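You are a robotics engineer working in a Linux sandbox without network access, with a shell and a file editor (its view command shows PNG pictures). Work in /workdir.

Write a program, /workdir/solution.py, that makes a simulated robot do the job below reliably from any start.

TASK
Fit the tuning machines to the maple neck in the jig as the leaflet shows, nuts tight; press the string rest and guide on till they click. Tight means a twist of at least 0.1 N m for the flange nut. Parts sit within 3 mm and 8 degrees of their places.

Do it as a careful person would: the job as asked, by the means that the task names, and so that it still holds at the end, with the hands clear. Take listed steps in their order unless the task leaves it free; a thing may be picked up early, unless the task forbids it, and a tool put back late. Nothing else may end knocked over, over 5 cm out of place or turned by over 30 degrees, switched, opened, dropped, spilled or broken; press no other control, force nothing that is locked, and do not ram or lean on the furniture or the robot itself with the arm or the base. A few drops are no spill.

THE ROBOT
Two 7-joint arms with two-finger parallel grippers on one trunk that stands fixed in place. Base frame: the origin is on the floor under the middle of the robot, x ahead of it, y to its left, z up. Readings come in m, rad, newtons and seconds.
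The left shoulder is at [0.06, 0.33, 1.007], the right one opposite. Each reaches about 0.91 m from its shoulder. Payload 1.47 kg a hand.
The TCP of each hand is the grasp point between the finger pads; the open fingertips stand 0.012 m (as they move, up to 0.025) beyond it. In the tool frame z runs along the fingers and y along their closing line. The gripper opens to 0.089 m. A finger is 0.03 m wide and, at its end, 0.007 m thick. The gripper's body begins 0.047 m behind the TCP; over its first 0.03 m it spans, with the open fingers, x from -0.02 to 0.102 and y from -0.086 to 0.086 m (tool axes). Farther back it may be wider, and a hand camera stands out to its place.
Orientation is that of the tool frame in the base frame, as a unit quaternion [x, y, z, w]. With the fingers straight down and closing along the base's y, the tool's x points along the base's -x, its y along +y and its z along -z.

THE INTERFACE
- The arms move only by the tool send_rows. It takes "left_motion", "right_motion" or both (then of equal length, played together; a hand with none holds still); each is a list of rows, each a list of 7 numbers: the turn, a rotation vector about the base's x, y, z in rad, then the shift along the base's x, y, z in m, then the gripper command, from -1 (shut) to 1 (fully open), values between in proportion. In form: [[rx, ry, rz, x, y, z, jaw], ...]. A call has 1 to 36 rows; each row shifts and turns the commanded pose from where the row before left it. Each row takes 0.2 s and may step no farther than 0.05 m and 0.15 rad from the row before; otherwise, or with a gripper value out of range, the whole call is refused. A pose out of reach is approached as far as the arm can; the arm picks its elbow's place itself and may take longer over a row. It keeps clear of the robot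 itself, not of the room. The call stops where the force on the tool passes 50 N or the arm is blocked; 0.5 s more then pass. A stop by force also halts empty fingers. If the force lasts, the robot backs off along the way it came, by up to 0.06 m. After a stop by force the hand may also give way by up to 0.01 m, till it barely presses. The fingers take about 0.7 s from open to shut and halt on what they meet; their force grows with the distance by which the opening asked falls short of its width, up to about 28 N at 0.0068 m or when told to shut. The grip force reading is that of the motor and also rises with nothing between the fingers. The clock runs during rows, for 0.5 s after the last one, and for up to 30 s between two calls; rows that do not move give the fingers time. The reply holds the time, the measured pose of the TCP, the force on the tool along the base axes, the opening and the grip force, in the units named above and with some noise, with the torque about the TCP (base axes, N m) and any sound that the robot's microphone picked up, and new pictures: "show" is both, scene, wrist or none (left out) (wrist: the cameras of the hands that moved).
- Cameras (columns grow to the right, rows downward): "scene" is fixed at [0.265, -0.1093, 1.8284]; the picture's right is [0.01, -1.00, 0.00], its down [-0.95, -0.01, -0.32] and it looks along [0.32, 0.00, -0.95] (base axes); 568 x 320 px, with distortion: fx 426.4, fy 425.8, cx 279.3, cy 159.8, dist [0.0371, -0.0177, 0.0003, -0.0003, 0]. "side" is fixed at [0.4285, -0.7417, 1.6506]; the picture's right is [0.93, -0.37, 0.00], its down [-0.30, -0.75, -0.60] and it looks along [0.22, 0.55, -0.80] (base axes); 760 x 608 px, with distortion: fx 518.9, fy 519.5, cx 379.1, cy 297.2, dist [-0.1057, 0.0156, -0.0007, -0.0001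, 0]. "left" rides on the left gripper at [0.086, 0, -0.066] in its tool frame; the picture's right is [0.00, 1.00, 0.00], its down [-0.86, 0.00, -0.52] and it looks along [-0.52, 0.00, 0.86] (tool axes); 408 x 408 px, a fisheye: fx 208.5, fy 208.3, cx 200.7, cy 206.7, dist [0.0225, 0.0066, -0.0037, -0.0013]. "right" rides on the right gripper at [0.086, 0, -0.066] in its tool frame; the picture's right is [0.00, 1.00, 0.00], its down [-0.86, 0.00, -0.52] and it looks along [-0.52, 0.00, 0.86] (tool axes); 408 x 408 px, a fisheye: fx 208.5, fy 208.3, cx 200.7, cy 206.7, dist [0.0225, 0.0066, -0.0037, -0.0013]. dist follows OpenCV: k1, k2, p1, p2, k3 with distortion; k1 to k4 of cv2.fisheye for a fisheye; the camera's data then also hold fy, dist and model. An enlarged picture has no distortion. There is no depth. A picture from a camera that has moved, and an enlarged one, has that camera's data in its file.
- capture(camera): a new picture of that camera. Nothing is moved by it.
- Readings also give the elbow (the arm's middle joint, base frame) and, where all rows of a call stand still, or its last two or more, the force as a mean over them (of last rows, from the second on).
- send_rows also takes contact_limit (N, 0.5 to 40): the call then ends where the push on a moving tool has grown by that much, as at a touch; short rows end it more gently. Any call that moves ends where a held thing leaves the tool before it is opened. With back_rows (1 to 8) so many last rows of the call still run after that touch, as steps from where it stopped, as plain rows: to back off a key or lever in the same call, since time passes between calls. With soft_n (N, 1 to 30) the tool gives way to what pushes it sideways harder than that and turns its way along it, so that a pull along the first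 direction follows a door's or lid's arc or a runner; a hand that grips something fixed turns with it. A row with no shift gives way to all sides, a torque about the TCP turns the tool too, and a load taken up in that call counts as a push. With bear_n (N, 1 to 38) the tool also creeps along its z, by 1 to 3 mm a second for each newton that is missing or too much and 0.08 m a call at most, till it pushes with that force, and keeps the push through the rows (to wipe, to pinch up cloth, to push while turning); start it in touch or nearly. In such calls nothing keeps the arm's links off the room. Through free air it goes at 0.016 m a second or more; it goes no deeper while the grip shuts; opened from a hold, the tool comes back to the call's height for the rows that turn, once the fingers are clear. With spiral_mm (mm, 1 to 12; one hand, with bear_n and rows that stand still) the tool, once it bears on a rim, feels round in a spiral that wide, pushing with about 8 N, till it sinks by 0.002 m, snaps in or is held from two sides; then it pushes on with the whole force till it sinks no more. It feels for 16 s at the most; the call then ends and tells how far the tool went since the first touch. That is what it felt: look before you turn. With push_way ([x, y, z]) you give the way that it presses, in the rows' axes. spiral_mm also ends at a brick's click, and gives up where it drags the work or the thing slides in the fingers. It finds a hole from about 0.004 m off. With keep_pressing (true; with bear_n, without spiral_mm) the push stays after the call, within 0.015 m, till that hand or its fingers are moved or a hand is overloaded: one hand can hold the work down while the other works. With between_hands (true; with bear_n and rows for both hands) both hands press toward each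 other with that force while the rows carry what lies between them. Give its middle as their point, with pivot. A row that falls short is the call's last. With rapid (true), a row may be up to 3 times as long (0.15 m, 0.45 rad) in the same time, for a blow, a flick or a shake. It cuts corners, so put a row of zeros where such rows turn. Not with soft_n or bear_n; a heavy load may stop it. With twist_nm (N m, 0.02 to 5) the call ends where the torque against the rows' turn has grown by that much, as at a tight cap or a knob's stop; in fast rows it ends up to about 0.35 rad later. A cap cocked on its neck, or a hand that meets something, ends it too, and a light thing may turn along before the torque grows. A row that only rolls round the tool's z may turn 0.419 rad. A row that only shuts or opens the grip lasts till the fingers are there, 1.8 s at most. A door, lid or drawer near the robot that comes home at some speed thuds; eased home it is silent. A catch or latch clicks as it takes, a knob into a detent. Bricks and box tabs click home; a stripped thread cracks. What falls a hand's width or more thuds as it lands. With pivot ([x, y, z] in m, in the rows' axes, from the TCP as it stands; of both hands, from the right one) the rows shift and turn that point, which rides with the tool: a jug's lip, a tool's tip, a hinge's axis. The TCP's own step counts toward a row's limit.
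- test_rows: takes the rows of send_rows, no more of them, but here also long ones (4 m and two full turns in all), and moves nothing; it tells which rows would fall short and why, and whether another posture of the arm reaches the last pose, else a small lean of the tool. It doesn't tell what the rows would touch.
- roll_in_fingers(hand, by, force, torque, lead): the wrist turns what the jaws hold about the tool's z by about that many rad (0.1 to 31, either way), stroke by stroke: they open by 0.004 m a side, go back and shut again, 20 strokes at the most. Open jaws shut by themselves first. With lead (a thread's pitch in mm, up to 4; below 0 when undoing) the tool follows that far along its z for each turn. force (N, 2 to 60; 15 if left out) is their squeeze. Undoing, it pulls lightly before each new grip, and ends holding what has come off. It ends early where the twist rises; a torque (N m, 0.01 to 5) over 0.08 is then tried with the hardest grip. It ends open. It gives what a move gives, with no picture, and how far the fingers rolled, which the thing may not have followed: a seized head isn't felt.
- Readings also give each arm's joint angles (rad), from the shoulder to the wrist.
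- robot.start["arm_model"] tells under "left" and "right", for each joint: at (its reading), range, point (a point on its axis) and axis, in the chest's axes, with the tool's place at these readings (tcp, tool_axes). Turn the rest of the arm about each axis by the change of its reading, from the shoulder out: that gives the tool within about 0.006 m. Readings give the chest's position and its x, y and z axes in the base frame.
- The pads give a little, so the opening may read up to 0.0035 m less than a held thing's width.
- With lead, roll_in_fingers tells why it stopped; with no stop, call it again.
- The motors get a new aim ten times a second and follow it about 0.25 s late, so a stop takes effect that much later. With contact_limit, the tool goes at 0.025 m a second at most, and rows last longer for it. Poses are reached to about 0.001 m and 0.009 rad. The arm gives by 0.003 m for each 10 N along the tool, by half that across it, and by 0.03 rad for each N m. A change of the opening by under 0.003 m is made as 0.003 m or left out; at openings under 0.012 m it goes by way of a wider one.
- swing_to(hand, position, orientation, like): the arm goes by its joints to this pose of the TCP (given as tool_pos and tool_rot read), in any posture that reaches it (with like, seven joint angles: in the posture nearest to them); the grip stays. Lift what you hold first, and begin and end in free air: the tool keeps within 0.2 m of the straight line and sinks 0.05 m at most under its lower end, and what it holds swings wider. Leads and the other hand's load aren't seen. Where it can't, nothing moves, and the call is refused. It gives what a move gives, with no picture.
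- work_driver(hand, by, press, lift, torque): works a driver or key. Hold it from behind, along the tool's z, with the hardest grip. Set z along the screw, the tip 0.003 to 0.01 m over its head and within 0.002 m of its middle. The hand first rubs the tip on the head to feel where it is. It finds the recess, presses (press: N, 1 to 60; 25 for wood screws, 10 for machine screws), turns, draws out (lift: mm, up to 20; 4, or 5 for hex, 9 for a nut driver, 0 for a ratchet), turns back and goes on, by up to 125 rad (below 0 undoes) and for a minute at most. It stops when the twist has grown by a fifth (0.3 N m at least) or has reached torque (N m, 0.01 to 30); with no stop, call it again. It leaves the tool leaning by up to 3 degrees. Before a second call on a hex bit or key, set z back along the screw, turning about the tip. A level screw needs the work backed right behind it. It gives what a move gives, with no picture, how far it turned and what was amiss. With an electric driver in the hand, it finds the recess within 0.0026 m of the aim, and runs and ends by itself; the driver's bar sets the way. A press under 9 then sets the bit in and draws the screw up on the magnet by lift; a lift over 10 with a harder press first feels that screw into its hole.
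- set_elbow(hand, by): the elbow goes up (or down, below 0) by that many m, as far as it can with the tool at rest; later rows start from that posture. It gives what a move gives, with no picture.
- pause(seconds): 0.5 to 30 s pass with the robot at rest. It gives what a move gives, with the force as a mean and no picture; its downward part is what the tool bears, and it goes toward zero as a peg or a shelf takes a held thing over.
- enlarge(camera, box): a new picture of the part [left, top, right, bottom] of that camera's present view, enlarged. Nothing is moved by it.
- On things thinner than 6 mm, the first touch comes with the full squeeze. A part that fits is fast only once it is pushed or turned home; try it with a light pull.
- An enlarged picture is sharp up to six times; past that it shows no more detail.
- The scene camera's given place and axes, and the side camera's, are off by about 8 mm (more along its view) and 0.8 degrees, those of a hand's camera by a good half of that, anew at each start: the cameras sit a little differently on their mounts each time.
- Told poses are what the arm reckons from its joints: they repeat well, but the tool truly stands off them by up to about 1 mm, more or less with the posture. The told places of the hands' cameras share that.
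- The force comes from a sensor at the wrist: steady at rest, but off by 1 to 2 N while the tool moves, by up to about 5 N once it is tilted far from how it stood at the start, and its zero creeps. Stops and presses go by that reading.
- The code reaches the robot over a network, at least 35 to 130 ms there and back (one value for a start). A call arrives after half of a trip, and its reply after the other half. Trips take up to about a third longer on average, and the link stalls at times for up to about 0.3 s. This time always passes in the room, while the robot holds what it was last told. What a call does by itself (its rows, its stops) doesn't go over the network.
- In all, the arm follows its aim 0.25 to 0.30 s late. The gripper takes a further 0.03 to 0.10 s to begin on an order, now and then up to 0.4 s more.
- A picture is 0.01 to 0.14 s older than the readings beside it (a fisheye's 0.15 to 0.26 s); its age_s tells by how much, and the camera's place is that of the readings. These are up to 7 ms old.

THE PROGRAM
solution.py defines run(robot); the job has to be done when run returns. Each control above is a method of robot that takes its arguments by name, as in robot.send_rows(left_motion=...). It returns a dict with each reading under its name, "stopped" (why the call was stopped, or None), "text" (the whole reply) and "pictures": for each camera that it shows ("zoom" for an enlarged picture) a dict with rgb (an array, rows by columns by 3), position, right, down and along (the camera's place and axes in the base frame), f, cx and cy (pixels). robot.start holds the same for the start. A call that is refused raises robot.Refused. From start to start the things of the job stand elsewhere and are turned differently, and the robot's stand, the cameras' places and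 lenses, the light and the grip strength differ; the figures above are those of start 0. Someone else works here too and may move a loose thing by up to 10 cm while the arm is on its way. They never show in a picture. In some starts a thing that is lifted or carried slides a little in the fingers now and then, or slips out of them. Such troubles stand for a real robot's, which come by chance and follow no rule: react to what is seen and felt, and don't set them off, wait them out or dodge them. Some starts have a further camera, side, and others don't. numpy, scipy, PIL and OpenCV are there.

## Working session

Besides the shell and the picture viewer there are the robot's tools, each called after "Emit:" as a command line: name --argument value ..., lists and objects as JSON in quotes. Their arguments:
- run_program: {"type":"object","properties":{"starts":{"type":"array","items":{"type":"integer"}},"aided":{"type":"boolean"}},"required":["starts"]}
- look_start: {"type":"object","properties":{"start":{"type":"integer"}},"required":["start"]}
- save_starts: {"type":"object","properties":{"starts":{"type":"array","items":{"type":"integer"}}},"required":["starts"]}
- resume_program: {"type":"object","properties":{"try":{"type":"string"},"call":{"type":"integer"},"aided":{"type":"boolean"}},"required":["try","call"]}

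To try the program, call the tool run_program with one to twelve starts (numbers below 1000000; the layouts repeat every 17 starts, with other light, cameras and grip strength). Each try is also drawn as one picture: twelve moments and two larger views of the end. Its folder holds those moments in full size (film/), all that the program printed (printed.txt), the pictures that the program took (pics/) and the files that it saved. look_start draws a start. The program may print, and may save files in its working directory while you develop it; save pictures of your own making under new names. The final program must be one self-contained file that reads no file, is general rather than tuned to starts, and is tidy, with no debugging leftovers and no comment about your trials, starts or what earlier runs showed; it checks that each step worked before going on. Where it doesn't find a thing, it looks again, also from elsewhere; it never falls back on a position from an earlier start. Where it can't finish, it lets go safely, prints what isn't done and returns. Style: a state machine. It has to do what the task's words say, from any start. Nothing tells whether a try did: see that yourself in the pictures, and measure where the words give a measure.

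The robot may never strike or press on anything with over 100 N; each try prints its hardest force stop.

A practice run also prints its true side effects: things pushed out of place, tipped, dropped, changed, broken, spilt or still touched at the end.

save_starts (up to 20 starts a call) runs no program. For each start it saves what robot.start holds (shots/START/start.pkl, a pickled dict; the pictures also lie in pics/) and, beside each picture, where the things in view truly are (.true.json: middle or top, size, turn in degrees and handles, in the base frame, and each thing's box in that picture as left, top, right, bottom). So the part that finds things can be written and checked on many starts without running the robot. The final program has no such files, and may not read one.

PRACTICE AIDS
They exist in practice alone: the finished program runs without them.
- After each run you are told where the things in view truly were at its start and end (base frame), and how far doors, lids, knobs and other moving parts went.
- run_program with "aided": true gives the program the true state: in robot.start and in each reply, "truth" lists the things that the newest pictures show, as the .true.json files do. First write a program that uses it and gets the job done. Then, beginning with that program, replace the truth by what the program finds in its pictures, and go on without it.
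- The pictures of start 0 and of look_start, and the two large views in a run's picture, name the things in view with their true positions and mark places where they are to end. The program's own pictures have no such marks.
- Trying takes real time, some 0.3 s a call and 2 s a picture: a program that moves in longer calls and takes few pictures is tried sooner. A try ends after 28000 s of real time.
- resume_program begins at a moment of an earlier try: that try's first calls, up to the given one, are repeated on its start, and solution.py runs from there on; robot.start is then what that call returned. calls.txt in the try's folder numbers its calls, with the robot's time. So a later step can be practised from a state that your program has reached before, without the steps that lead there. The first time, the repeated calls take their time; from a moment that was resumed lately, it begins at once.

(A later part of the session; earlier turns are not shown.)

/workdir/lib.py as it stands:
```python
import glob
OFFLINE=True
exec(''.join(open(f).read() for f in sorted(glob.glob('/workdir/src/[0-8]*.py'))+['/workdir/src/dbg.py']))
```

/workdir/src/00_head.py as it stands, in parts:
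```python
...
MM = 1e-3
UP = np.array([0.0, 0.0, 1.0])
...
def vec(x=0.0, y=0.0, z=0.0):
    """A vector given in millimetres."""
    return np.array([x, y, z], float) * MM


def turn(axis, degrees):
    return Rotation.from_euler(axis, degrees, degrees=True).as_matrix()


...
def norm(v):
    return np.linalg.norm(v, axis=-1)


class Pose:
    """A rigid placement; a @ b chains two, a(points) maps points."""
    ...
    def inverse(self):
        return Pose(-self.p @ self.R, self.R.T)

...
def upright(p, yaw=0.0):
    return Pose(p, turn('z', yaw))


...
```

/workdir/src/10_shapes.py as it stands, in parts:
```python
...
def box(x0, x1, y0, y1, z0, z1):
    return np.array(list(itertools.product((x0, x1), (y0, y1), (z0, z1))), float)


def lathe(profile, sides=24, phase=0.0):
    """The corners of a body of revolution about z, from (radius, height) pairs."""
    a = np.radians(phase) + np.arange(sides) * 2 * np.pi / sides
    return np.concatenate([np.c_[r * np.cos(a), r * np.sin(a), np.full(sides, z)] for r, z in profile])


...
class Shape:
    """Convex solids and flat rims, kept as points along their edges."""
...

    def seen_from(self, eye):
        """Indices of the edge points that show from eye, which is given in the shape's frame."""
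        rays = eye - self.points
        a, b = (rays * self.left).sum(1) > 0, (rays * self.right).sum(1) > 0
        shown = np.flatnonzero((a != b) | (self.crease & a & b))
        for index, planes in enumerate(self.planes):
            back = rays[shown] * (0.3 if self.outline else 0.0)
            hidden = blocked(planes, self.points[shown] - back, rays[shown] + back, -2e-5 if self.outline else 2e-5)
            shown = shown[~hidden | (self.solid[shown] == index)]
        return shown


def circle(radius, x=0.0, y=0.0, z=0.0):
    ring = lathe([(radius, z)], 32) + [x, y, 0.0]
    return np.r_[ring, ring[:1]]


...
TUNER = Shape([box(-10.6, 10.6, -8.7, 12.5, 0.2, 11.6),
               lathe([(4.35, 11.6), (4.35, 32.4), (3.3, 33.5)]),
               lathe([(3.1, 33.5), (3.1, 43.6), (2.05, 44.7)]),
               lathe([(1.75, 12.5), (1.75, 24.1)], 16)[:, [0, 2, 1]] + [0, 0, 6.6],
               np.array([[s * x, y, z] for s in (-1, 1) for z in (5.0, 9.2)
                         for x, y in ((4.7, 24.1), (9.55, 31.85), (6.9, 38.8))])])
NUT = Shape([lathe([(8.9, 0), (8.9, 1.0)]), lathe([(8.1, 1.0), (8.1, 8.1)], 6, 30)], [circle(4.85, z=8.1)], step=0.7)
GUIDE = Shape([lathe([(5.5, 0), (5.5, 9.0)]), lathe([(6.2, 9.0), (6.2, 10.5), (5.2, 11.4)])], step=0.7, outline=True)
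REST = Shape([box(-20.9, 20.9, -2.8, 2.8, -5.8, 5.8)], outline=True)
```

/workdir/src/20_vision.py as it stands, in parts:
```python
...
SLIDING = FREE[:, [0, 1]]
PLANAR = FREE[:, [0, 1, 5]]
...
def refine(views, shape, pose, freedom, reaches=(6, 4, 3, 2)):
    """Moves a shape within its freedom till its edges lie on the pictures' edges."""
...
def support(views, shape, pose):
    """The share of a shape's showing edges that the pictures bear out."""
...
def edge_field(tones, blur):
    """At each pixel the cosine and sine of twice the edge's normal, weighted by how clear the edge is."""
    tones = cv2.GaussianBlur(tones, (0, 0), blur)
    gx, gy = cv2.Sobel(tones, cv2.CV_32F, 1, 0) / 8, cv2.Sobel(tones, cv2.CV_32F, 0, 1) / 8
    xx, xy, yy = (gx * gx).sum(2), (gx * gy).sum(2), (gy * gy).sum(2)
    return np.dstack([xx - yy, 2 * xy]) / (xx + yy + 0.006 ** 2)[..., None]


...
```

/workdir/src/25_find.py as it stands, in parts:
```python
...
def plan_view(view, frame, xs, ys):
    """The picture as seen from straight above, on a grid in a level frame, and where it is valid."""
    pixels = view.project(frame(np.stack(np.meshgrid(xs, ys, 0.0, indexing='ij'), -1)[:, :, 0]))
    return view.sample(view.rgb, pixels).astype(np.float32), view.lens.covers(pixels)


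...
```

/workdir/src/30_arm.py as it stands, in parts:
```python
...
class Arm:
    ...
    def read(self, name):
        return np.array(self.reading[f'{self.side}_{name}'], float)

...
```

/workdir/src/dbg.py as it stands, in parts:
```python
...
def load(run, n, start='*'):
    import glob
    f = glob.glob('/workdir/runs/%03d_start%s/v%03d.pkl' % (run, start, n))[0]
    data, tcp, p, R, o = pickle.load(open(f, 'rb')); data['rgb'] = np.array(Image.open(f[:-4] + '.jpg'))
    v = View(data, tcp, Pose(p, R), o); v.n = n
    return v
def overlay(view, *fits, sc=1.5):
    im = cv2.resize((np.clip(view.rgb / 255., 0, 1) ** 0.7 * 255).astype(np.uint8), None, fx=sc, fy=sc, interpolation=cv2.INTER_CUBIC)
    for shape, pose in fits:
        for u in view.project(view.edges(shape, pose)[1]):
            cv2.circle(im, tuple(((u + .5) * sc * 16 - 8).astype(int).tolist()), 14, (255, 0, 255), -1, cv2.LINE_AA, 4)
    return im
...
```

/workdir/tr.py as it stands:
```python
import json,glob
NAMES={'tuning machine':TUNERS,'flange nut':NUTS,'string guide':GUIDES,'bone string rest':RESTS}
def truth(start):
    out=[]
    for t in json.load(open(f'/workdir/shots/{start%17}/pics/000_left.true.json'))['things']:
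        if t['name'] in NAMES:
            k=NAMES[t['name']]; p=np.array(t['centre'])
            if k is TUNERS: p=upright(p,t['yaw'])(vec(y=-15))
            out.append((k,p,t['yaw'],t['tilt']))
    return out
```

View /tmp/m.jpg

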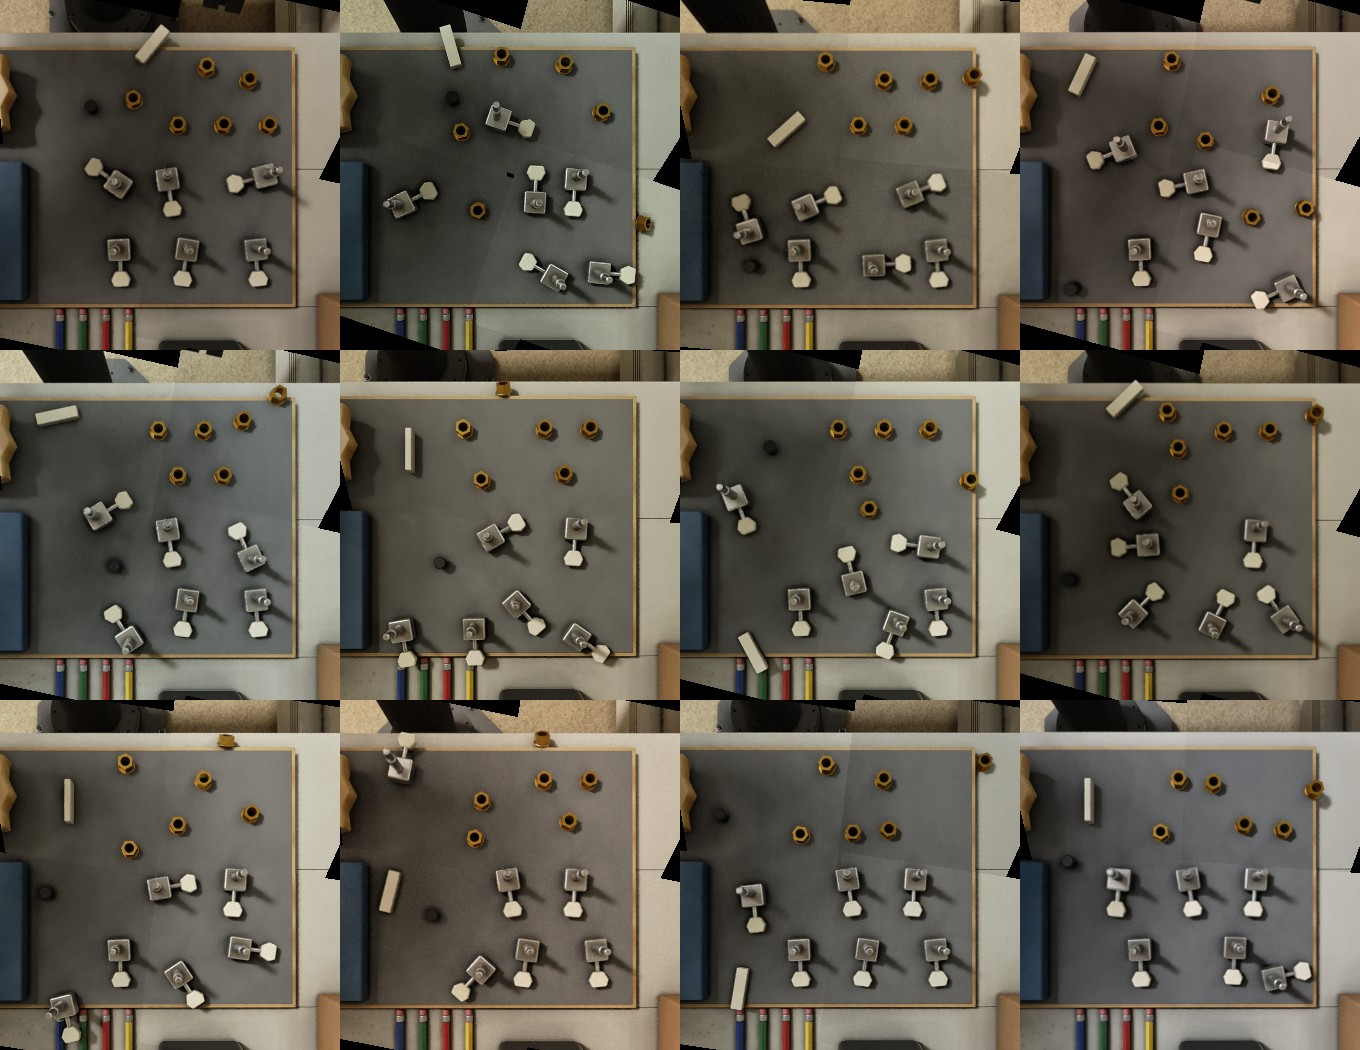

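```bash
cd /workdir && cat > t4.py <<'E'
exec(open('lib.py').read()); exec(open('tr.py').read())
BC={0:(.665,-.14),1:(.465,-.14),2:(.465,-.04),3:(.565,-.14),7:(.565,-.14),8:(.565,-.14),4:(.465,-.09),5:(.515,-.09),12:(.515,-.09),6:(.615,-.04),9:(.615,-.09),15:(.615,-.09),10:(.515,-.04),11:(.565,-.09),13:(.515,-.14),14:(.515,-.14),16:(.565,-.04)}
for st in range(17):
    s=''
    for k,p,yaw,tilt in truth(st):
        x,y=(p[:2]-BC[st])*1e3
        if (abs(x)>122 or y>447 or (tilt>2 and k is not RESTS)) : s+=f' | {k.name} ({x:.0f},{y:.0f},{p[2]*1e3-759:.1f}) y{yaw:.0f} t{tilt:.0f}'
    print(st,len(truth(st)),s)
E
python3 t4.py; ls shots/0 shots/0/pics; ls runs | tail -15; python3 -c "
import json
for t in json.load(open('/workdir/shots/9/pics/000_left.true.json'))['things']: print({k:v for k,v in t.items() if k!='box'})" | cut -c1-220
```

```text
0 14  | string rest (-134,312,3.0) y152 t90
1 14  | nut (49,468,-1.0) y52 t36 | string rest (-132,269,3.0) y174 t90
2 14  | nut (-102,454,4.0) y-3 t0
3 14 
4 14  | nut (-134,440,4.0) y151 t0
5 14 
6 14  | nut (-142,322,0.0) y43 t41
7 14  | nut (-46,451,4.0) y86 t0 | string rest (129,231,3.0) y35 t90
8 14  | nut (-115,457,4.0) y-153 t0 | string rest (-130,264,3.0) y136 t90
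9 14  | tuner (128,222,22.0) y-76 t0 | nut (-141,388,0.0) y-86 t48
10 14  | tuner (-134,306,22.0) y-127 t0
11 14  | nut (145,427,-5.0) y169 t0
12 14  | nut (-144,363,-1.0) y45 t33
13 14  | nut (-145,409,-5.0) y151 t0
14 14 
15 14  | nut (-121,470,-5.0) y-47 t0
16 14  | nut (-88,456,4.0) y103 t0
shots/0:
pics
start.pkl

shots/0/pics:
000_left.json
000_left.png
000_left.true.json
000_right.json
000_right.png
000_right.true.json
000_scene.json
000_scene.png
000_scene.true.json
000_side.json
000_side.png
000_side.true.json
030_start24
030_start26
031_start17
032_start34
032_start35
032_start36
032_start37
032_start38
032_start40
032_start41
032_start42
032_start43
032_start46
032_start49
032_start50
{'name': 'tuning machine', 'centre': [0.689, 0.322, 0.781], 'size': [0.022, 0.048, 0.044], 'yaw': -8.0, 'tilt': 0, 'foot_top_z': [0.759, 0.803]}
{'name': 'tuning machine', 'centre': [0.725, 0.255, 0.781], 'size': [0.022, 0.048, 0.044], 'yaw': -56.0, 'tilt': 0, 'foot_top_z': [0.759, 0.803]}
{'name': 'tuning machine', 'centre': [0.702, 0.189, 0.781], 'size': [0.022, 0.048, 0.044], 'yaw': -87.0, 'tilt': 0, 'foot_top_z': [0.759, 0.803]}
{'name': 'tuning machine', 'centre': [0.632, 0.304, 0.781], 'size': [0.022, 0.048, 0.044], 'yaw': -94.0, 'tilt': 0, 'foot_top_z': [0.759, 0.803]}
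{'name': 'tuning machine', 'centre': [0.626, 0.242, 0.781], 'size': [0.022, 0.048, 0.044], 'yaw': 10.0, 'tilt': 0, 'foot_top_z': [0.759, 0.803]}
{'name': 'tuning machine', 'centre': [0.758, 0.136, 0.781], 'size': [0.022, 0.048, 0.044], 'yaw': -76.0, 'tilt': 0, 'foot_top_z': [0.759, 0.803]}
{'name': 'maple neck', 'centre': [0.537, -0.223, 0.784], 'size': [0.624, 0.074, 0.026], 'yaw': -90.0, 'tilt': 0, 'foot_top_z': [0.771, 0.796]}
{'name': 'flange nut', 'centre': [0.474, 0.298, 0.759], 'size': [0.018, 0.018, 0.008], 'yaw': -86.0, 'tilt': 48, 'foot_top_z': [0.749, 0.77]}
{'name': 'flange nut', 'centre': [0.551, 0.322, 0.763], 'size': [0.018, 0.018, 0.008], 'yaw': -101.0, 'tilt': 0, 'foot_top_z': [0.759, 0.767]}
{'name': 'flange nut', 'centre': [0.563, 0.248, 0.763], 'size': [0.018, 0.018, 0.008], 'yaw': -56.0, 'tilt': 0, 'foot_top_z': [0.759, 0.767]}
{'name': 'flange nut', 'centre': [0.587, 0.199, 0.763], 'size': [0.018, 0.018, 0.008], 'yaw': 62.0, 'tilt': 0, 'foot_top_z': [0.759, 0.767]}
{'name': 'flange nut', 'centre': [0.517, 0.274, 0.763], 'size': [0.018, 0.018, 0.008], 'yaw': -22.0, 'tilt': 0, 'foot_top_z': [0.759, 0.767]}
{'name': 'flange nut', 'centre': [0.5, 0.195, 0.763], 'size': [0.018, 0.018, 0.008], 'yaw': 28.0, 'tilt': 0, 'foot_top_z': [0.759, 0.767]}
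{'name': 'bone string rest', 'centre': [0.54, 0.138, 0.765], 'size': [0.006, 0.042, 0.012], 'yaw': -90.0, 'tilt': 0, 'foot_top_z': [0.759, 0.77]}
{'name': 'string guide', 'centre': [0.632, 0.116, 0.765], 'size': [0.012, 0.012, 0.012], 'yaw': -63.0, 'tilt': 0, 'foot_top_z': [0.759, 0.77]}
{'name': 'neck kit board', 'centre': [0.615, -0.09, 0.76], 'size': [0.92, 0.27, 0.021], 'yaw': -90.0, 'tilt': 0, 'foot_top_z': [0.75, 0.771]}
```

```bash
cd /workdir && python3 mont.py /tmp/m.jpg 2 1.0 shots/3/pics/000_side.png shots/0/pics/000_side.png; cat mont.py; cat e16.py | head -40; ls runs/032_start34 | head -50
```

```text
import sys
from PIL import Image
# mont.py out cols scale files...
out,cols,sc=sys.argv[1],int(sys.argv[2]),float(sys.argv[3]); ims=[Image.open(f).convert('RGB') for f in sys.argv[4:]]
ims=[i.resize((int(i.width*sc),int(i.height*sc)),Image.LANCZOS) for i in ims]
w=max(i.width for i in ims);h=max(i.height for i in ims)
W=Image.new('RGB',(w*cols,h*((len(ims)+cols-1)//cols)))
for k,i in enumerate(ims): W.paste(i,((k%cols)*w,(k//cols)*h))
W.save(out)
def run(robot):
    r=robot.capture(camera='right')
    for t in r['truth']:
        if 'rest' in t['name'] or 'guide' in t['name'] or 'neck' in t['name']: print(t)
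board.pkl
calls.txt
film
film.png
o020.jpg
pics
printed.txt
solution.py
v001.jpg
v001.pkl
v002.jpg
v002.pkl
v003.jpg
v003.pkl
v004.jpg
v004.pkl
v005.jpg
v005.pkl
v006.jpg
v006.pkl
v007.jpg
v007.pkl
v008.jpg
v008.pkl
v009.jpg
v009.pkl
v010.jpg
v010.pkl
v011.jpg
v011.pkl
v012.jpg
v012.pkl
v013.jpg
v013.pkl
v014.jpg
v014.pkl
v015.jpg
v015.pkl
v016.jpg
v016.pkl
v017.jpg
v017.pkl
v018.jpg
v018.pkl
v019.jpg
v019.pkl
v020.jpg
v020.pkl
```

View /tmp/m.jpg

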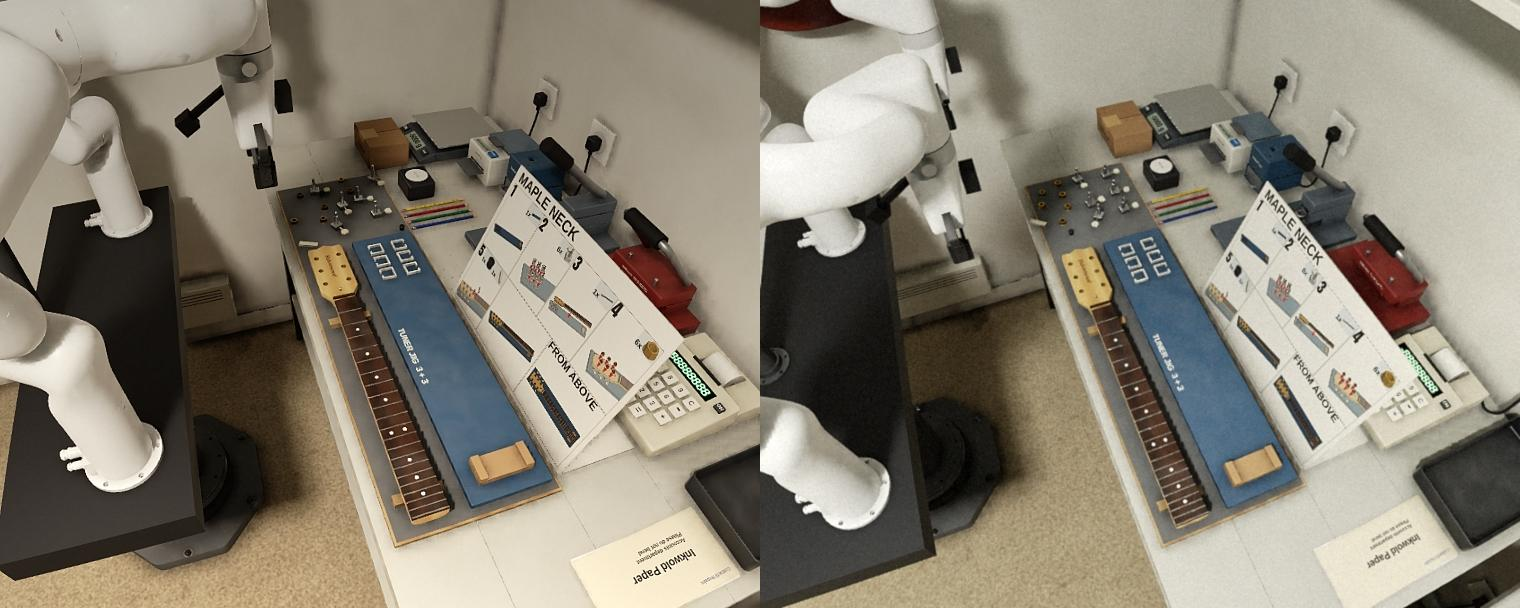

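```bash
cd /workdir && cat > t4.py <<'E'
exec(open('lib.py').read()); exec(open('tr.py').read())
BC={0:(.665,-.14),1:(.465,-.14),2:(.465,-.04),3:(.565,-.14),7:(.565,-.14),8:(.565,-.14),4:(.465,-.09),5:(.515,-.09),12:(.515,-.09),6:(.615,-.04),9:(.615,-.09),15:(.615,-.09),10:(.515,-.04),11:(.565,-.09),13:(.515,-.14),14:(.515,-.14),16:(.565,-.04)}
BOARD=Shape([box(-135,135,-460,460,-9,-1)],step=3,outline=True)
ims=[]
for st in (34, 35, 36, 37, 38, 40, 41, 42, 43, 46, 49, 50):
    V=[load(32,n,st) for n in range(16,20)]
    p,R,_=pickle.load(open(f'runs/032_start{st}/board.pkl','rb')); b=Pose(p,R)
    t=Pose([*BC[st%17],0.759]); c=vec(-135,400,0)
    b2=refine(V,BOARD,b,PLANAR,(8,6,4,2))
    print(st,((b(c)-t(c))*1e3).round(1),round(b.yaw,2),((b2(c)-t(c))*1e3).round(1),round(b2.yaw,2),round(support(V,BOARD,b2),2))
    if st in (40,49):
        v=V[1]; ims.append(overlay(v,(BOARD,t),sc=1.6))
Image.fromarray(np.hstack(ims)).save('/tmp/m.jpg',quality=90)
E
python3 t4.py
```

```text
34 [ 1.1  0.5 -0.2] -0.12 [ 1.  -0.5 -0.2] -0.02 0.77
35 [ 0.3  0.3 -0.2] 0.01 [-0.2 -0.  -0.2] 0.04 0.7
36 [-0.1  0.1 -0.2] 0.02 [ 0.6  0.2 -0.2] 0.04 0.84
37 [ 0.7  0.6 -0.5] -0.1 [ 0.1  0.4 -0.5] -0.09 0.74
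38 [-0.2 -0.2  0.1] 0.05 [ 0.1 -0.9  0.1] 0.12 0.79
40 [ 0.9 -0.3  0.3] -0.15 [1.5 0.1 0.3] -0.27 0.61
41 [ 0.3 -0.2 -0.1] -0.1 [-0.3 -0.6 -0.1] -0.08 0.84
42 [-0.6 -0.6 -0.4] 0.17 [ 0.7 -1.2 -0.4] 0.25 0.85
43 [ 0.2 -0.2 -0.2] -0.05 [ 0.4 -1.2 -0.2] 0.08 0.79
46 [ 0.7 -0.3  0.4] 0.01 [ 1.5 -0.7  0.4] 0.08 0.85
49 [0.2 0.8 0.4] -0.01 [ 0.1 -0.1  0.4] 0.05 0.79
50 [0.6 0.1 0. ] -0.12 [0.6 0.  0. ] -0.05 0.9
```

View /tmp/m.jpg

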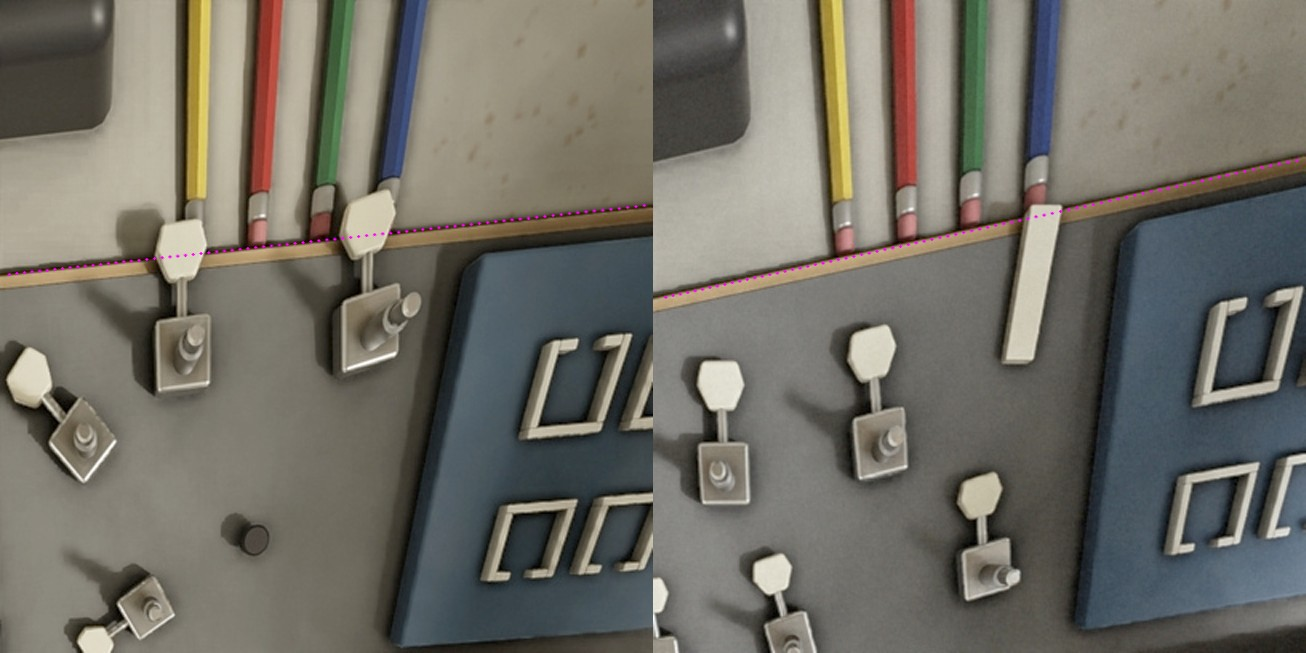

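```bash
cd /workdir && python3 - <<'E'
s=open('src/10_shapes.py').read()
s=s.replace("""    def seen_from(self, eye):""","""    def only(self, keep):
        \"\"\"The same solids with just those edge points for which keep holds.\"\"\"
        chosen = keep(self.points / MM)
        for name in ('points', 'tangents', 'left', 'right', 'solid', 'crease'):
            setattr(self, name, getattr(self, name)[chosen])
        return self

    def seen_from(self, eye):""")
s=s.rstrip('\n')+"""
POST = Shape([lathe([(4.35, 0), (4.35, 6.4), (3.3, 7.5)]), lathe([(3.1, 7.5), (3.1, 17.6), (2.05, 18.7)])], step=0.5)
PIN = Shape([lathe([(2.0, 0), (2.0, 6.0), (1.3, 6.8)])], step=0.4, outline=True)
SLOT = Shape([box(-21.2, 21.2, 3.7, 9.0, 0, 3.0), box(-21.3, 21.3, -60, -3.7, 0, 5.0)], outline=True).only(lambda p: p[:, 1] > -25)
BOARD = Shape([box(-135, 135, -460, 460, -9, 0)], step=2.0)
PLATE = Shape([box(-67.5, 67.5, -545, 85, -15, 0)], step=3.0)
HEADSTOCK = Shape([box(-37, 37, -100, 80, -14, 0), box(-22, 22, -200, -88.8, 0, 11)], step=3.0)

"""
open('src/10_shapes.py','w').write(s)
E
cat > src/27_parts.py <<'E'
# ---------------------------------------------------------------- loose parts

BOARD_HALF = vec(135, 460, 0)
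BOARD_THICKNESS = 9 * MM
FLANGE_RADIUS = 8.9 * MM


def brass(rgb, mat):
    red, green, blue = np.moveaxis(rgb / mat, -1, 0)
    return (red - blue > 0.4 * (red + blue)) & (green < 0.85 * red) & (green > 0.4 * red)


def pale(rgb, mat):
    ratio = rgb / mat
    return (ratio.min(-1) > 1.25) & (ratio.min(-1) > 0.7 * ratio.max(-1))


def dark(rgb, mat):
    grey = rgb.mean(-1)
    return (grey < 0.8 * cv2.medianBlur(grey.astype(np.uint8), 31)) & (grey < 0.85 * mat.mean())


class Kind:
    """A sort of part: its shape, the ways it can stand, and a patch of its top that has a telling colour."""

    def __init__(self, name, shape, stances, period, colour, patch, least):
        self.name, self.shape, self.stances, self.period = name, shape, stances, period
        self.colour, self.patch, self.least = colour, np.array(patch, float) * MM, least
        self.freedom = PLANAR if period else SLIDING


class Part:
    """A part where it was seen, and how well the pictures bore that out."""

    def __init__(self, kind, pose, merit=1.0):
        self.kind, self.pose, self.merit = kind, pose, merit

    @property
    def points(self):
        return self.pose(self.kind.shape.points)


ON_EDGE, FLAT = Pose(vec(z=5.8)), Pose(vec(z=2.8), turn('x', 90))
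TUNERS = Kind('tuner', TUNER, [Pose()], 360, pale, [(x, y, 9) for x in (-4, 4) for y in (28, 35)], 0.5)
NUTS = Kind('nut', NUT, [Pose()], 60, brass, lathe([(6.2, 8)], 12), 0.28)
RESTS = Kind('string rest', REST, [FLAT, ON_EDGE], 180, pale, [(x, 0, 0) for x in range(-17, 18, 4)], 0.5)
GUIDES = Kind('string guide', GUIDE, [Pose()], 0, dark, lathe([(3, 11)], 8), 0.4)


def beyond_edge(board, point):
    """How far a point lies outside the board's nearest edge, and the level way out across that edge."""
    local = board.inverse()(point)
    axis = np.argmax((np.abs(local) - BOARD_HALF)[:2])
    return abs(local[axis]) - BOARD_HALF[axis], board.R[:, axis] * np.sign(local[axis])


class Survey:
    """Pictures taken from one place, joined to a plan of the bench at the height of the parts' tops."""

    def __init__(self, views, board, corner, size):
        self.views, self.board = views, board
        self.frame = board @ Pose(corner + 9 * MM * UP)
        xs, ys = (np.arange(0.0, length, MM) for length in size[:2])
        self.rgb, self.free = np.zeros((len(xs), len(ys), 3), np.float32), np.zeros((len(xs), len(ys)), np.uint8)
        for view in views:
            rgb, valid = plan_view(view, self.frame, xs, ys)
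            self.rgb[valid], self.free[valid] = rgb[valid], 1
        self.mat = np.median(self.rgb[self.free > 0], 0)
        self.field = edge_field(np.sqrt(self.rgb / 255 + 0.01), 1.0) * cv2.erode(self.free, np.ones((7, 7)))[..., None]

    def matched(self, image, points, weights):
        """The weighted sum of the image at the points, for every shift of them."""
        stencil = np.zeros((91, 91), np.float32)
        np.add.at(stencil, tuple(np.round(points[:, :2] / MM).astype(int).T + 45), weights / len(points))
        return cv2.filter2D(image.astype(np.float32), -1, stencil, borderType=cv2.BORDER_CONSTANT)

    def merits(self, kind, pose, coloured):
        """For each place, how well the edges, along and across, and the colour of a part so turned match the plan."""
        shown = kind.shape.seen_from(pose.inverse()(UP))
        points, (tx, ty, _) = pose(kind.shape.points[shown]), (kind.shape.tangents[shown] @ pose.R.T).T
        top = np.abs(points[:, 2] - 9 * MM) < 5 * MM
        along = np.abs(kind.shape.tangents[shown, 0]) > 0.7
        edges = [self.matched(self.field[..., 0], points[side], (tx * tx - ty * ty)[side])
                 - self.matched(self.field[..., 1], points[side], (2 * tx * ty)[side]) for side in (top & along, top & ~along)]
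        return np.sqrt(np.prod(np.clip(edges, 0, 1), 0)) * self.matched(coloured, pose(kind.patch), 1.0)

    def claim(self, part):
        """Marks what the part covers in the plan as taken."""
        eye, plan = self.views[0].camera.p, self.frame.inverse()
        for solid in part.kind.shape.solids:
            rays = part.pose(solid) - eye
            spots = plan(eye + rays * (self.frame.p[2] - eye[2]) / rays[:, 2:]) / MM
            outline = cv2.convexHull(np.round(spots[:, 1::-1]).astype(np.int32))
            cv2.fillConvexPoly(self.free, outline, 0)
            cv2.polylines(self.free, [outline], True, 0, 5)

    def find(self, kind, count):
        """Up to so many parts of a kind, the clearest first."""
        coloured = kind.colour(self.rgb, self.mat) * self.free
        poses = [upright(vec(), yaw) @ stance for stance in kind.stances for yaw in range(0, kind.period or 1, 6)]
        merits = np.array([self.merits(kind, pose, coloured) for pose in poses])
        best, which, parts = merits.max(0), merits.argmax(0), []
        while len(parts) < count:
            i, j = np.unravel_index(best.argmax(), best.shape)
            if best[i, j] < kind.least:
                break
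            pose = refine(self.views, kind.shape, upright(self.frame(vec(i, j, -9)), self.frame.yaw) @ poses[which[i, j]], kind.freedom)
            parts.append(Part(kind, pose, best[i, j]))
            self.claim(parts[-1])
            cv2.circle(best, (int(j), int(i)), 12, 0.0, -1)
            best *= self.free
        return parts


E
cat > t3.py <<'E'
exec(open('lib.py').read()); exec(open('tr.py').read())
for k in (TUNERS,NUTS,RESTS,GUIDES): k.least=0.15
for st in (34, 35, 36, 37, 38, 40, 41, 42, 43, 46, 49, 50):
    V=[load(32,n,st) for n in range(16,20)]
    p,R,_=pickle.load(open(f'runs/032_start{st}/board.pkl','rb')); b=Pose(p,R)
    t0=time.time()
    S=Survey(V,b,vec(-165,185,0),vec(330,305,0)); T=truth(st); out=''
    for k,n in ((TUNERS,6),(NUTS,6),(RESTS,1),(GUIDES,1)):
        F=S.find(k,n); free=S.free.copy(); F+=S.find(k,2); S.free=free; s=''
        for f in F[max(0,n-2):]:
            d=min(norm((f.pose.p-t[1])[:2]) for t in T if t[0] is k)*1e3
            s+=(' %.2f/%.2f'%(f.merit,support(V,k.shape,f.pose)))+('(%.0f)'%d if d<8 else 'X')
        out+=' |'+s
    print(st,out)
E
python3 t3.py
```

```text
34  | 0.73/0.67(1) 0.66/0.68(1) 0.39/0.33(3) 0.26/0.22X | 0.82/0.72(1) 0.81/0.75(1) | 0.86/0.76(1) 0.55/0.50X 0.51/0.59X | 0.70/0.93(1) 0.45/0.34X 0.39/0.20X
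35  | 0.68/0.65(1) 0.68/0.69(1) 0.30/0.22X 0.28/0.20X | 0.72/0.79(1) 0.37/0.48(4) | 0.80/0.77(3) 0.59/0.59X 0.52/0.50X | 0.71/0.91(1) 0.41/0.44X 0.40/0.61X
36  | 0.72/0.50(1) 0.70/0.59(1) 0.28/0.20X 0.26/0.16X | 0.78/0.69(1) 0.77/0.64(1) | 0.91/0.89(0) 0.50/0.62X 0.50/0.65X | 0.68/0.53(5) 0.48/0.49X 0.41/0.19X
37  | 0.68/0.52(1) 0.60/0.63(1) 0.26/0.20X 0.26/0.19X | 0.82/0.79(1) 0.79/0.78(1) | 0.92/0.83(1) 0.51/0.64X 0.51/0.62X | 0.51/0.48(1) 0.35/0.22X 0.32/0.32X
38  | 0.72/0.63(0) 0.71/0.70(0) 0.43/0.31(4) 0.28/0.21X | 0.78/0.78(1) 0.71/0.73(1) | 0.87/0.87(1) 0.56/0.48X 0.50/0.56X | 0.77/0.66(3) 0.38/0.28X 0.36/0.29X
40  | 0.69/0.61(1) 0.65/0.68(0) 0.25/0.21X 0.25/0.17X | 0.77/0.77(0) 0.35/0.28(8) 0.15/0.22X | 0.90/0.83(0) 0.53/0.65X 0.51/0.49X | 0.75/0.73X 0.74/0.78(0) 0.61/0.30X
41  | 0.70/0.56(1) 0.66/0.64(0) 0.26/0.12X 0.25/0.18X | 0.76/0.74(0) 0.76/0.78(1) | 0.89/0.93(1) 0.51/0.62X 0.46/0.42X | 0.69/0.95(1) 0.39/0.34X 0.37/0.26X
42  | 0.69/0.64(1) 0.60/0.63(1) 0.27/0.18X 0.26/0.14X | 0.76/0.79(1) 0.68/0.68(1) | 0.77/0.81(1) 0.49/0.59X 0.49/0.58X | 0.60/0.48(3) 0.44/0.25X 0.42/0.23X
43  | 0.74/0.65(1) 0.55/0.62(0) 0.23/0.15X 0.21/0.17X | 0.79/0.78(1) 0.52/0.31(6) | 0.89/0.95(1) 0.51/0.67X 0.47/0.30X | 0.59/0.16X 0.48/0.18X 0.39/0.57(1)
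46  | 0.71/0.62(1) 0.62/0.57(2) 0.25/0.21X 0.24/0.14X | 0.78/0.80(1) 0.44/0.38(7) | 0.87/0.78(1) 0.50/0.54X 0.50/0.66X | 0.79/0.52(2) 0.46/0.41X 0.44/0.21X
49  | 0.72/0.71(1) 0.72/0.57(1) 0.27/0.23X 0.25/0.24X | 0.76/0.75(0) 0.74/0.54(6) | 0.82/0.88(1) 0.51/0.56X 0.51/0.64X | 0.63/0.18X 0.53/0.24X 0.51/0.47(5)
50  | 0.70/0.57(0) 0.69/0.57(1) 0.25/0.24X 0.24/0.21X | 0.79/0.65(0) 0.73/0.61(0) | 0.90/0.91(0) 0.50/0.66X 0.49/0.66X | 0.57/0.38X 0.45/0.22X 0.40/0.25X
```

```bash
cd /workdir && cat > t5.py <<'E'
exec(open('lib.py').read()); exec(open('tr.py').read())
ims=[]
for st in (34, 35, 36, 37, 38, 40, 41, 42, 43, 46, 49, 50):
    V=[load(32,n,st) for n in range(16,20)]
    p,R,_=pickle.load(open(f'runs/032_start{st}/board.pkl','rb')); b=Pose(p,R)
    S=Survey(V,b,vec(-165,165,0),vec(330,325,0)); g=[t for t in truth(st) if t[0] is GUIDES][0]
    i,j,_=(S.frame.inverse()(g[1])/MM).astype(int)
    c=S.rgb[i-22:i+22,j-22:j+22]
    d=dark(S.rgb,S.mat)[i-22:i+22,j-22:j+22]
    print(st,S.mat,c[20:25,20:25].mean((0,1)),c[:3].mean((0,1)))
    ims.append(cv2.resize(np.vstack([np.clip(c*2,0,255),np.dstack([d*255]*3)]).astype(np.uint8),None,fx=2.6,fy=2.6,interpolation=cv2.INTER_NEAREST))
Image.fromarray(np.hstack(ims)).save('/tmp/m.jpg',quality=90)
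E
python3 t5.py
```

```text
34 [68. 63. 56.] [24.28 20.36 17.2 ] [58.7348 54.5985 47.4015]
35 [75. 75. 65.] [17.64 18.16 13.92] [56.1061 57.0227 49.9091]
36 [89. 83. 70.] [33.24 29.28 22.92] [35.4773 31.8333 24.6894]
37 [93. 83. 73.] [38.   33.12 29.04] [49.6364 44.1818 38.0833]
38 [90. 91. 84.] [32.56 32.56 29.92] [58.9091 60.0076 54.803 ]
40 [101.  96.  84.] [46.68 41.8  35.76] [91.0833 87.0985 76.    ]
41 [90. 88. 77.] [22.4  21.84 17.28] [64.053  63.8182 55.9242]
42 [73. 68. 57.] [15.48 14.24 10.16] [37.4773 34.553  27.2955]
43 [104.  98.  84.] [32.16 28.72 23.92] [47.8485 44.8258 38.2576]
46 [104.  93.  80.] [37.96 31.8  25.12] [70.4394 62.1894 52.6288]
49 [90. 87. 80.] [28.84 26.88 22.8 ] [49.3561 46.9773 41.1818]
50 [100.  99.  99.] [42.44 42.16 41.68] [56.8106 55.9924 53.7803]
```

View /tmp/m.jpg

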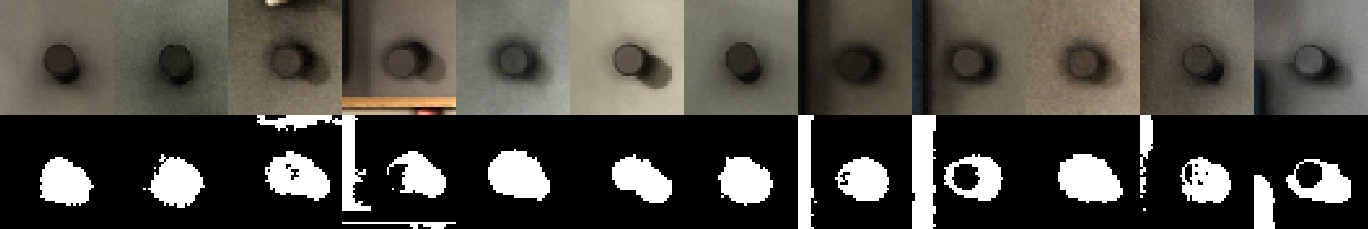

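```bash
cd /workdir && python3 - <<'E'
s=open('src/27_parts.py').read()
a=s.index('def dark'); b=s.index('class Kind')
s=s[:a]+'''def dark(rgb, mat):
    """Dark spots, but not dark lines or areas."""
    grey = cv2.GaussianBlur(rgb.mean(-1), (0, 0), 2.5)
    lines = np.ones((1, 35)), np.ones((35, 1)), np.eye(25), np.eye(25)[::-1]
    around = np.min([cv2.morphologyEx(grey, cv2.MORPH_CLOSE, np.uint8(line)) for line in lines], 0)
    return np.clip(5 * (1 - grey / (around + 1)), 0, 1) * (grey < 0.7 * mat.mean())


'''+s[b:]
s=s.replace("lathe([(3, 11)], 8), 0.4)","lathe([(4, 11)], 8), 0.3)")
open('src/27_parts.py','w').write(s)
E
python3 t3.py | cut -d'|' -f5
```

```text
 0.70/0.93(1) 0.23/0.45X 0.21/0.10X
 0.71/0.91(1) 0.28/0.20X 0.28/0.23X
 0.70/0.51(1) 0.26/0.34X 0.25/0.48X
 0.48/0.48(1) 0.27/0.19X 0.23/0.31X
 0.77/0.66(3) 0.26/0.37X 0.20/0.19X
 0.75/0.73X 0.60/0.79(0) 0.52/0.30X
 0.69/0.95(1) 0.28/0.18X 0.19/0.21X
 0.62/0.33(1) 0.23/0.35X 0.21/0.25X
 0.53/0.28X 0.41/0.57(1) 0.31/0.53X
 0.79/0.52(2) 0.32/0.39X 0.22/0.37X
 0.65/0.73(0) 0.61/0.24X 0.25/0.36X
 0.49/0.38X 0.19/0.18X 0.18/0.19X
```

```bash
cd /workdir && cat > t5.py <<'E'
exec(open('lib.py').read()); exec(open('tr.py').read())
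GUIDES.least=0.15; ims=[]
for st in (40, 43, 50):
    V=[load(32,n,st) for n in range(16,20)]
    p,R,_=pickle.load(open(f'runs/032_start{st}/board.pkl','rb')); b=Pose(p,R)
    S=Survey(V,b,vec(-165,185,0),vec(330,305,0)); g=[t for t in truth(st) if t[0] is GUIDES][0]
    S.find(TUNERS,6); S.find(NUTS,6); S.find(RESTS,1); d=dark(S.rgb,S.mat)*S.free
    print(st,S.frame.inverse()(g[1])/MM,[(S.frame.inverse()(f.pose.p)/MM).round()[:2].tolist()+[round(float(f.merit),2)] for f in S.find(GUIDES,3)])
    ims.append(np.vstack([S.rgb*(0.5+0.5*S.free[...,None]),np.dstack([d*255]*3)]).astype(np.uint8))
Image.fromarray(np.hstack(ims)).save('/tmp/m.jpg',quality=90)
E
python3 t5.py
```

```text
40 [202.4825  74.7195  -3.3   ] [[207.0, 84.0, 0.75], [202.0, 74.0, 0.74], [17.0, 248.0, 0.52]]
43 [181.9247  21.3159  -2.8   ] [[18.0, 246.0, 0.53], [183.0, 21.0, 0.41], [307.0, 55.0, 0.31]]
50 [150.7671  23.1284  -3.    ] [[156.0, 30.0, 0.49], [10.0, 33.0, 0.19], [10.0, 60.0, 0.18]]
```

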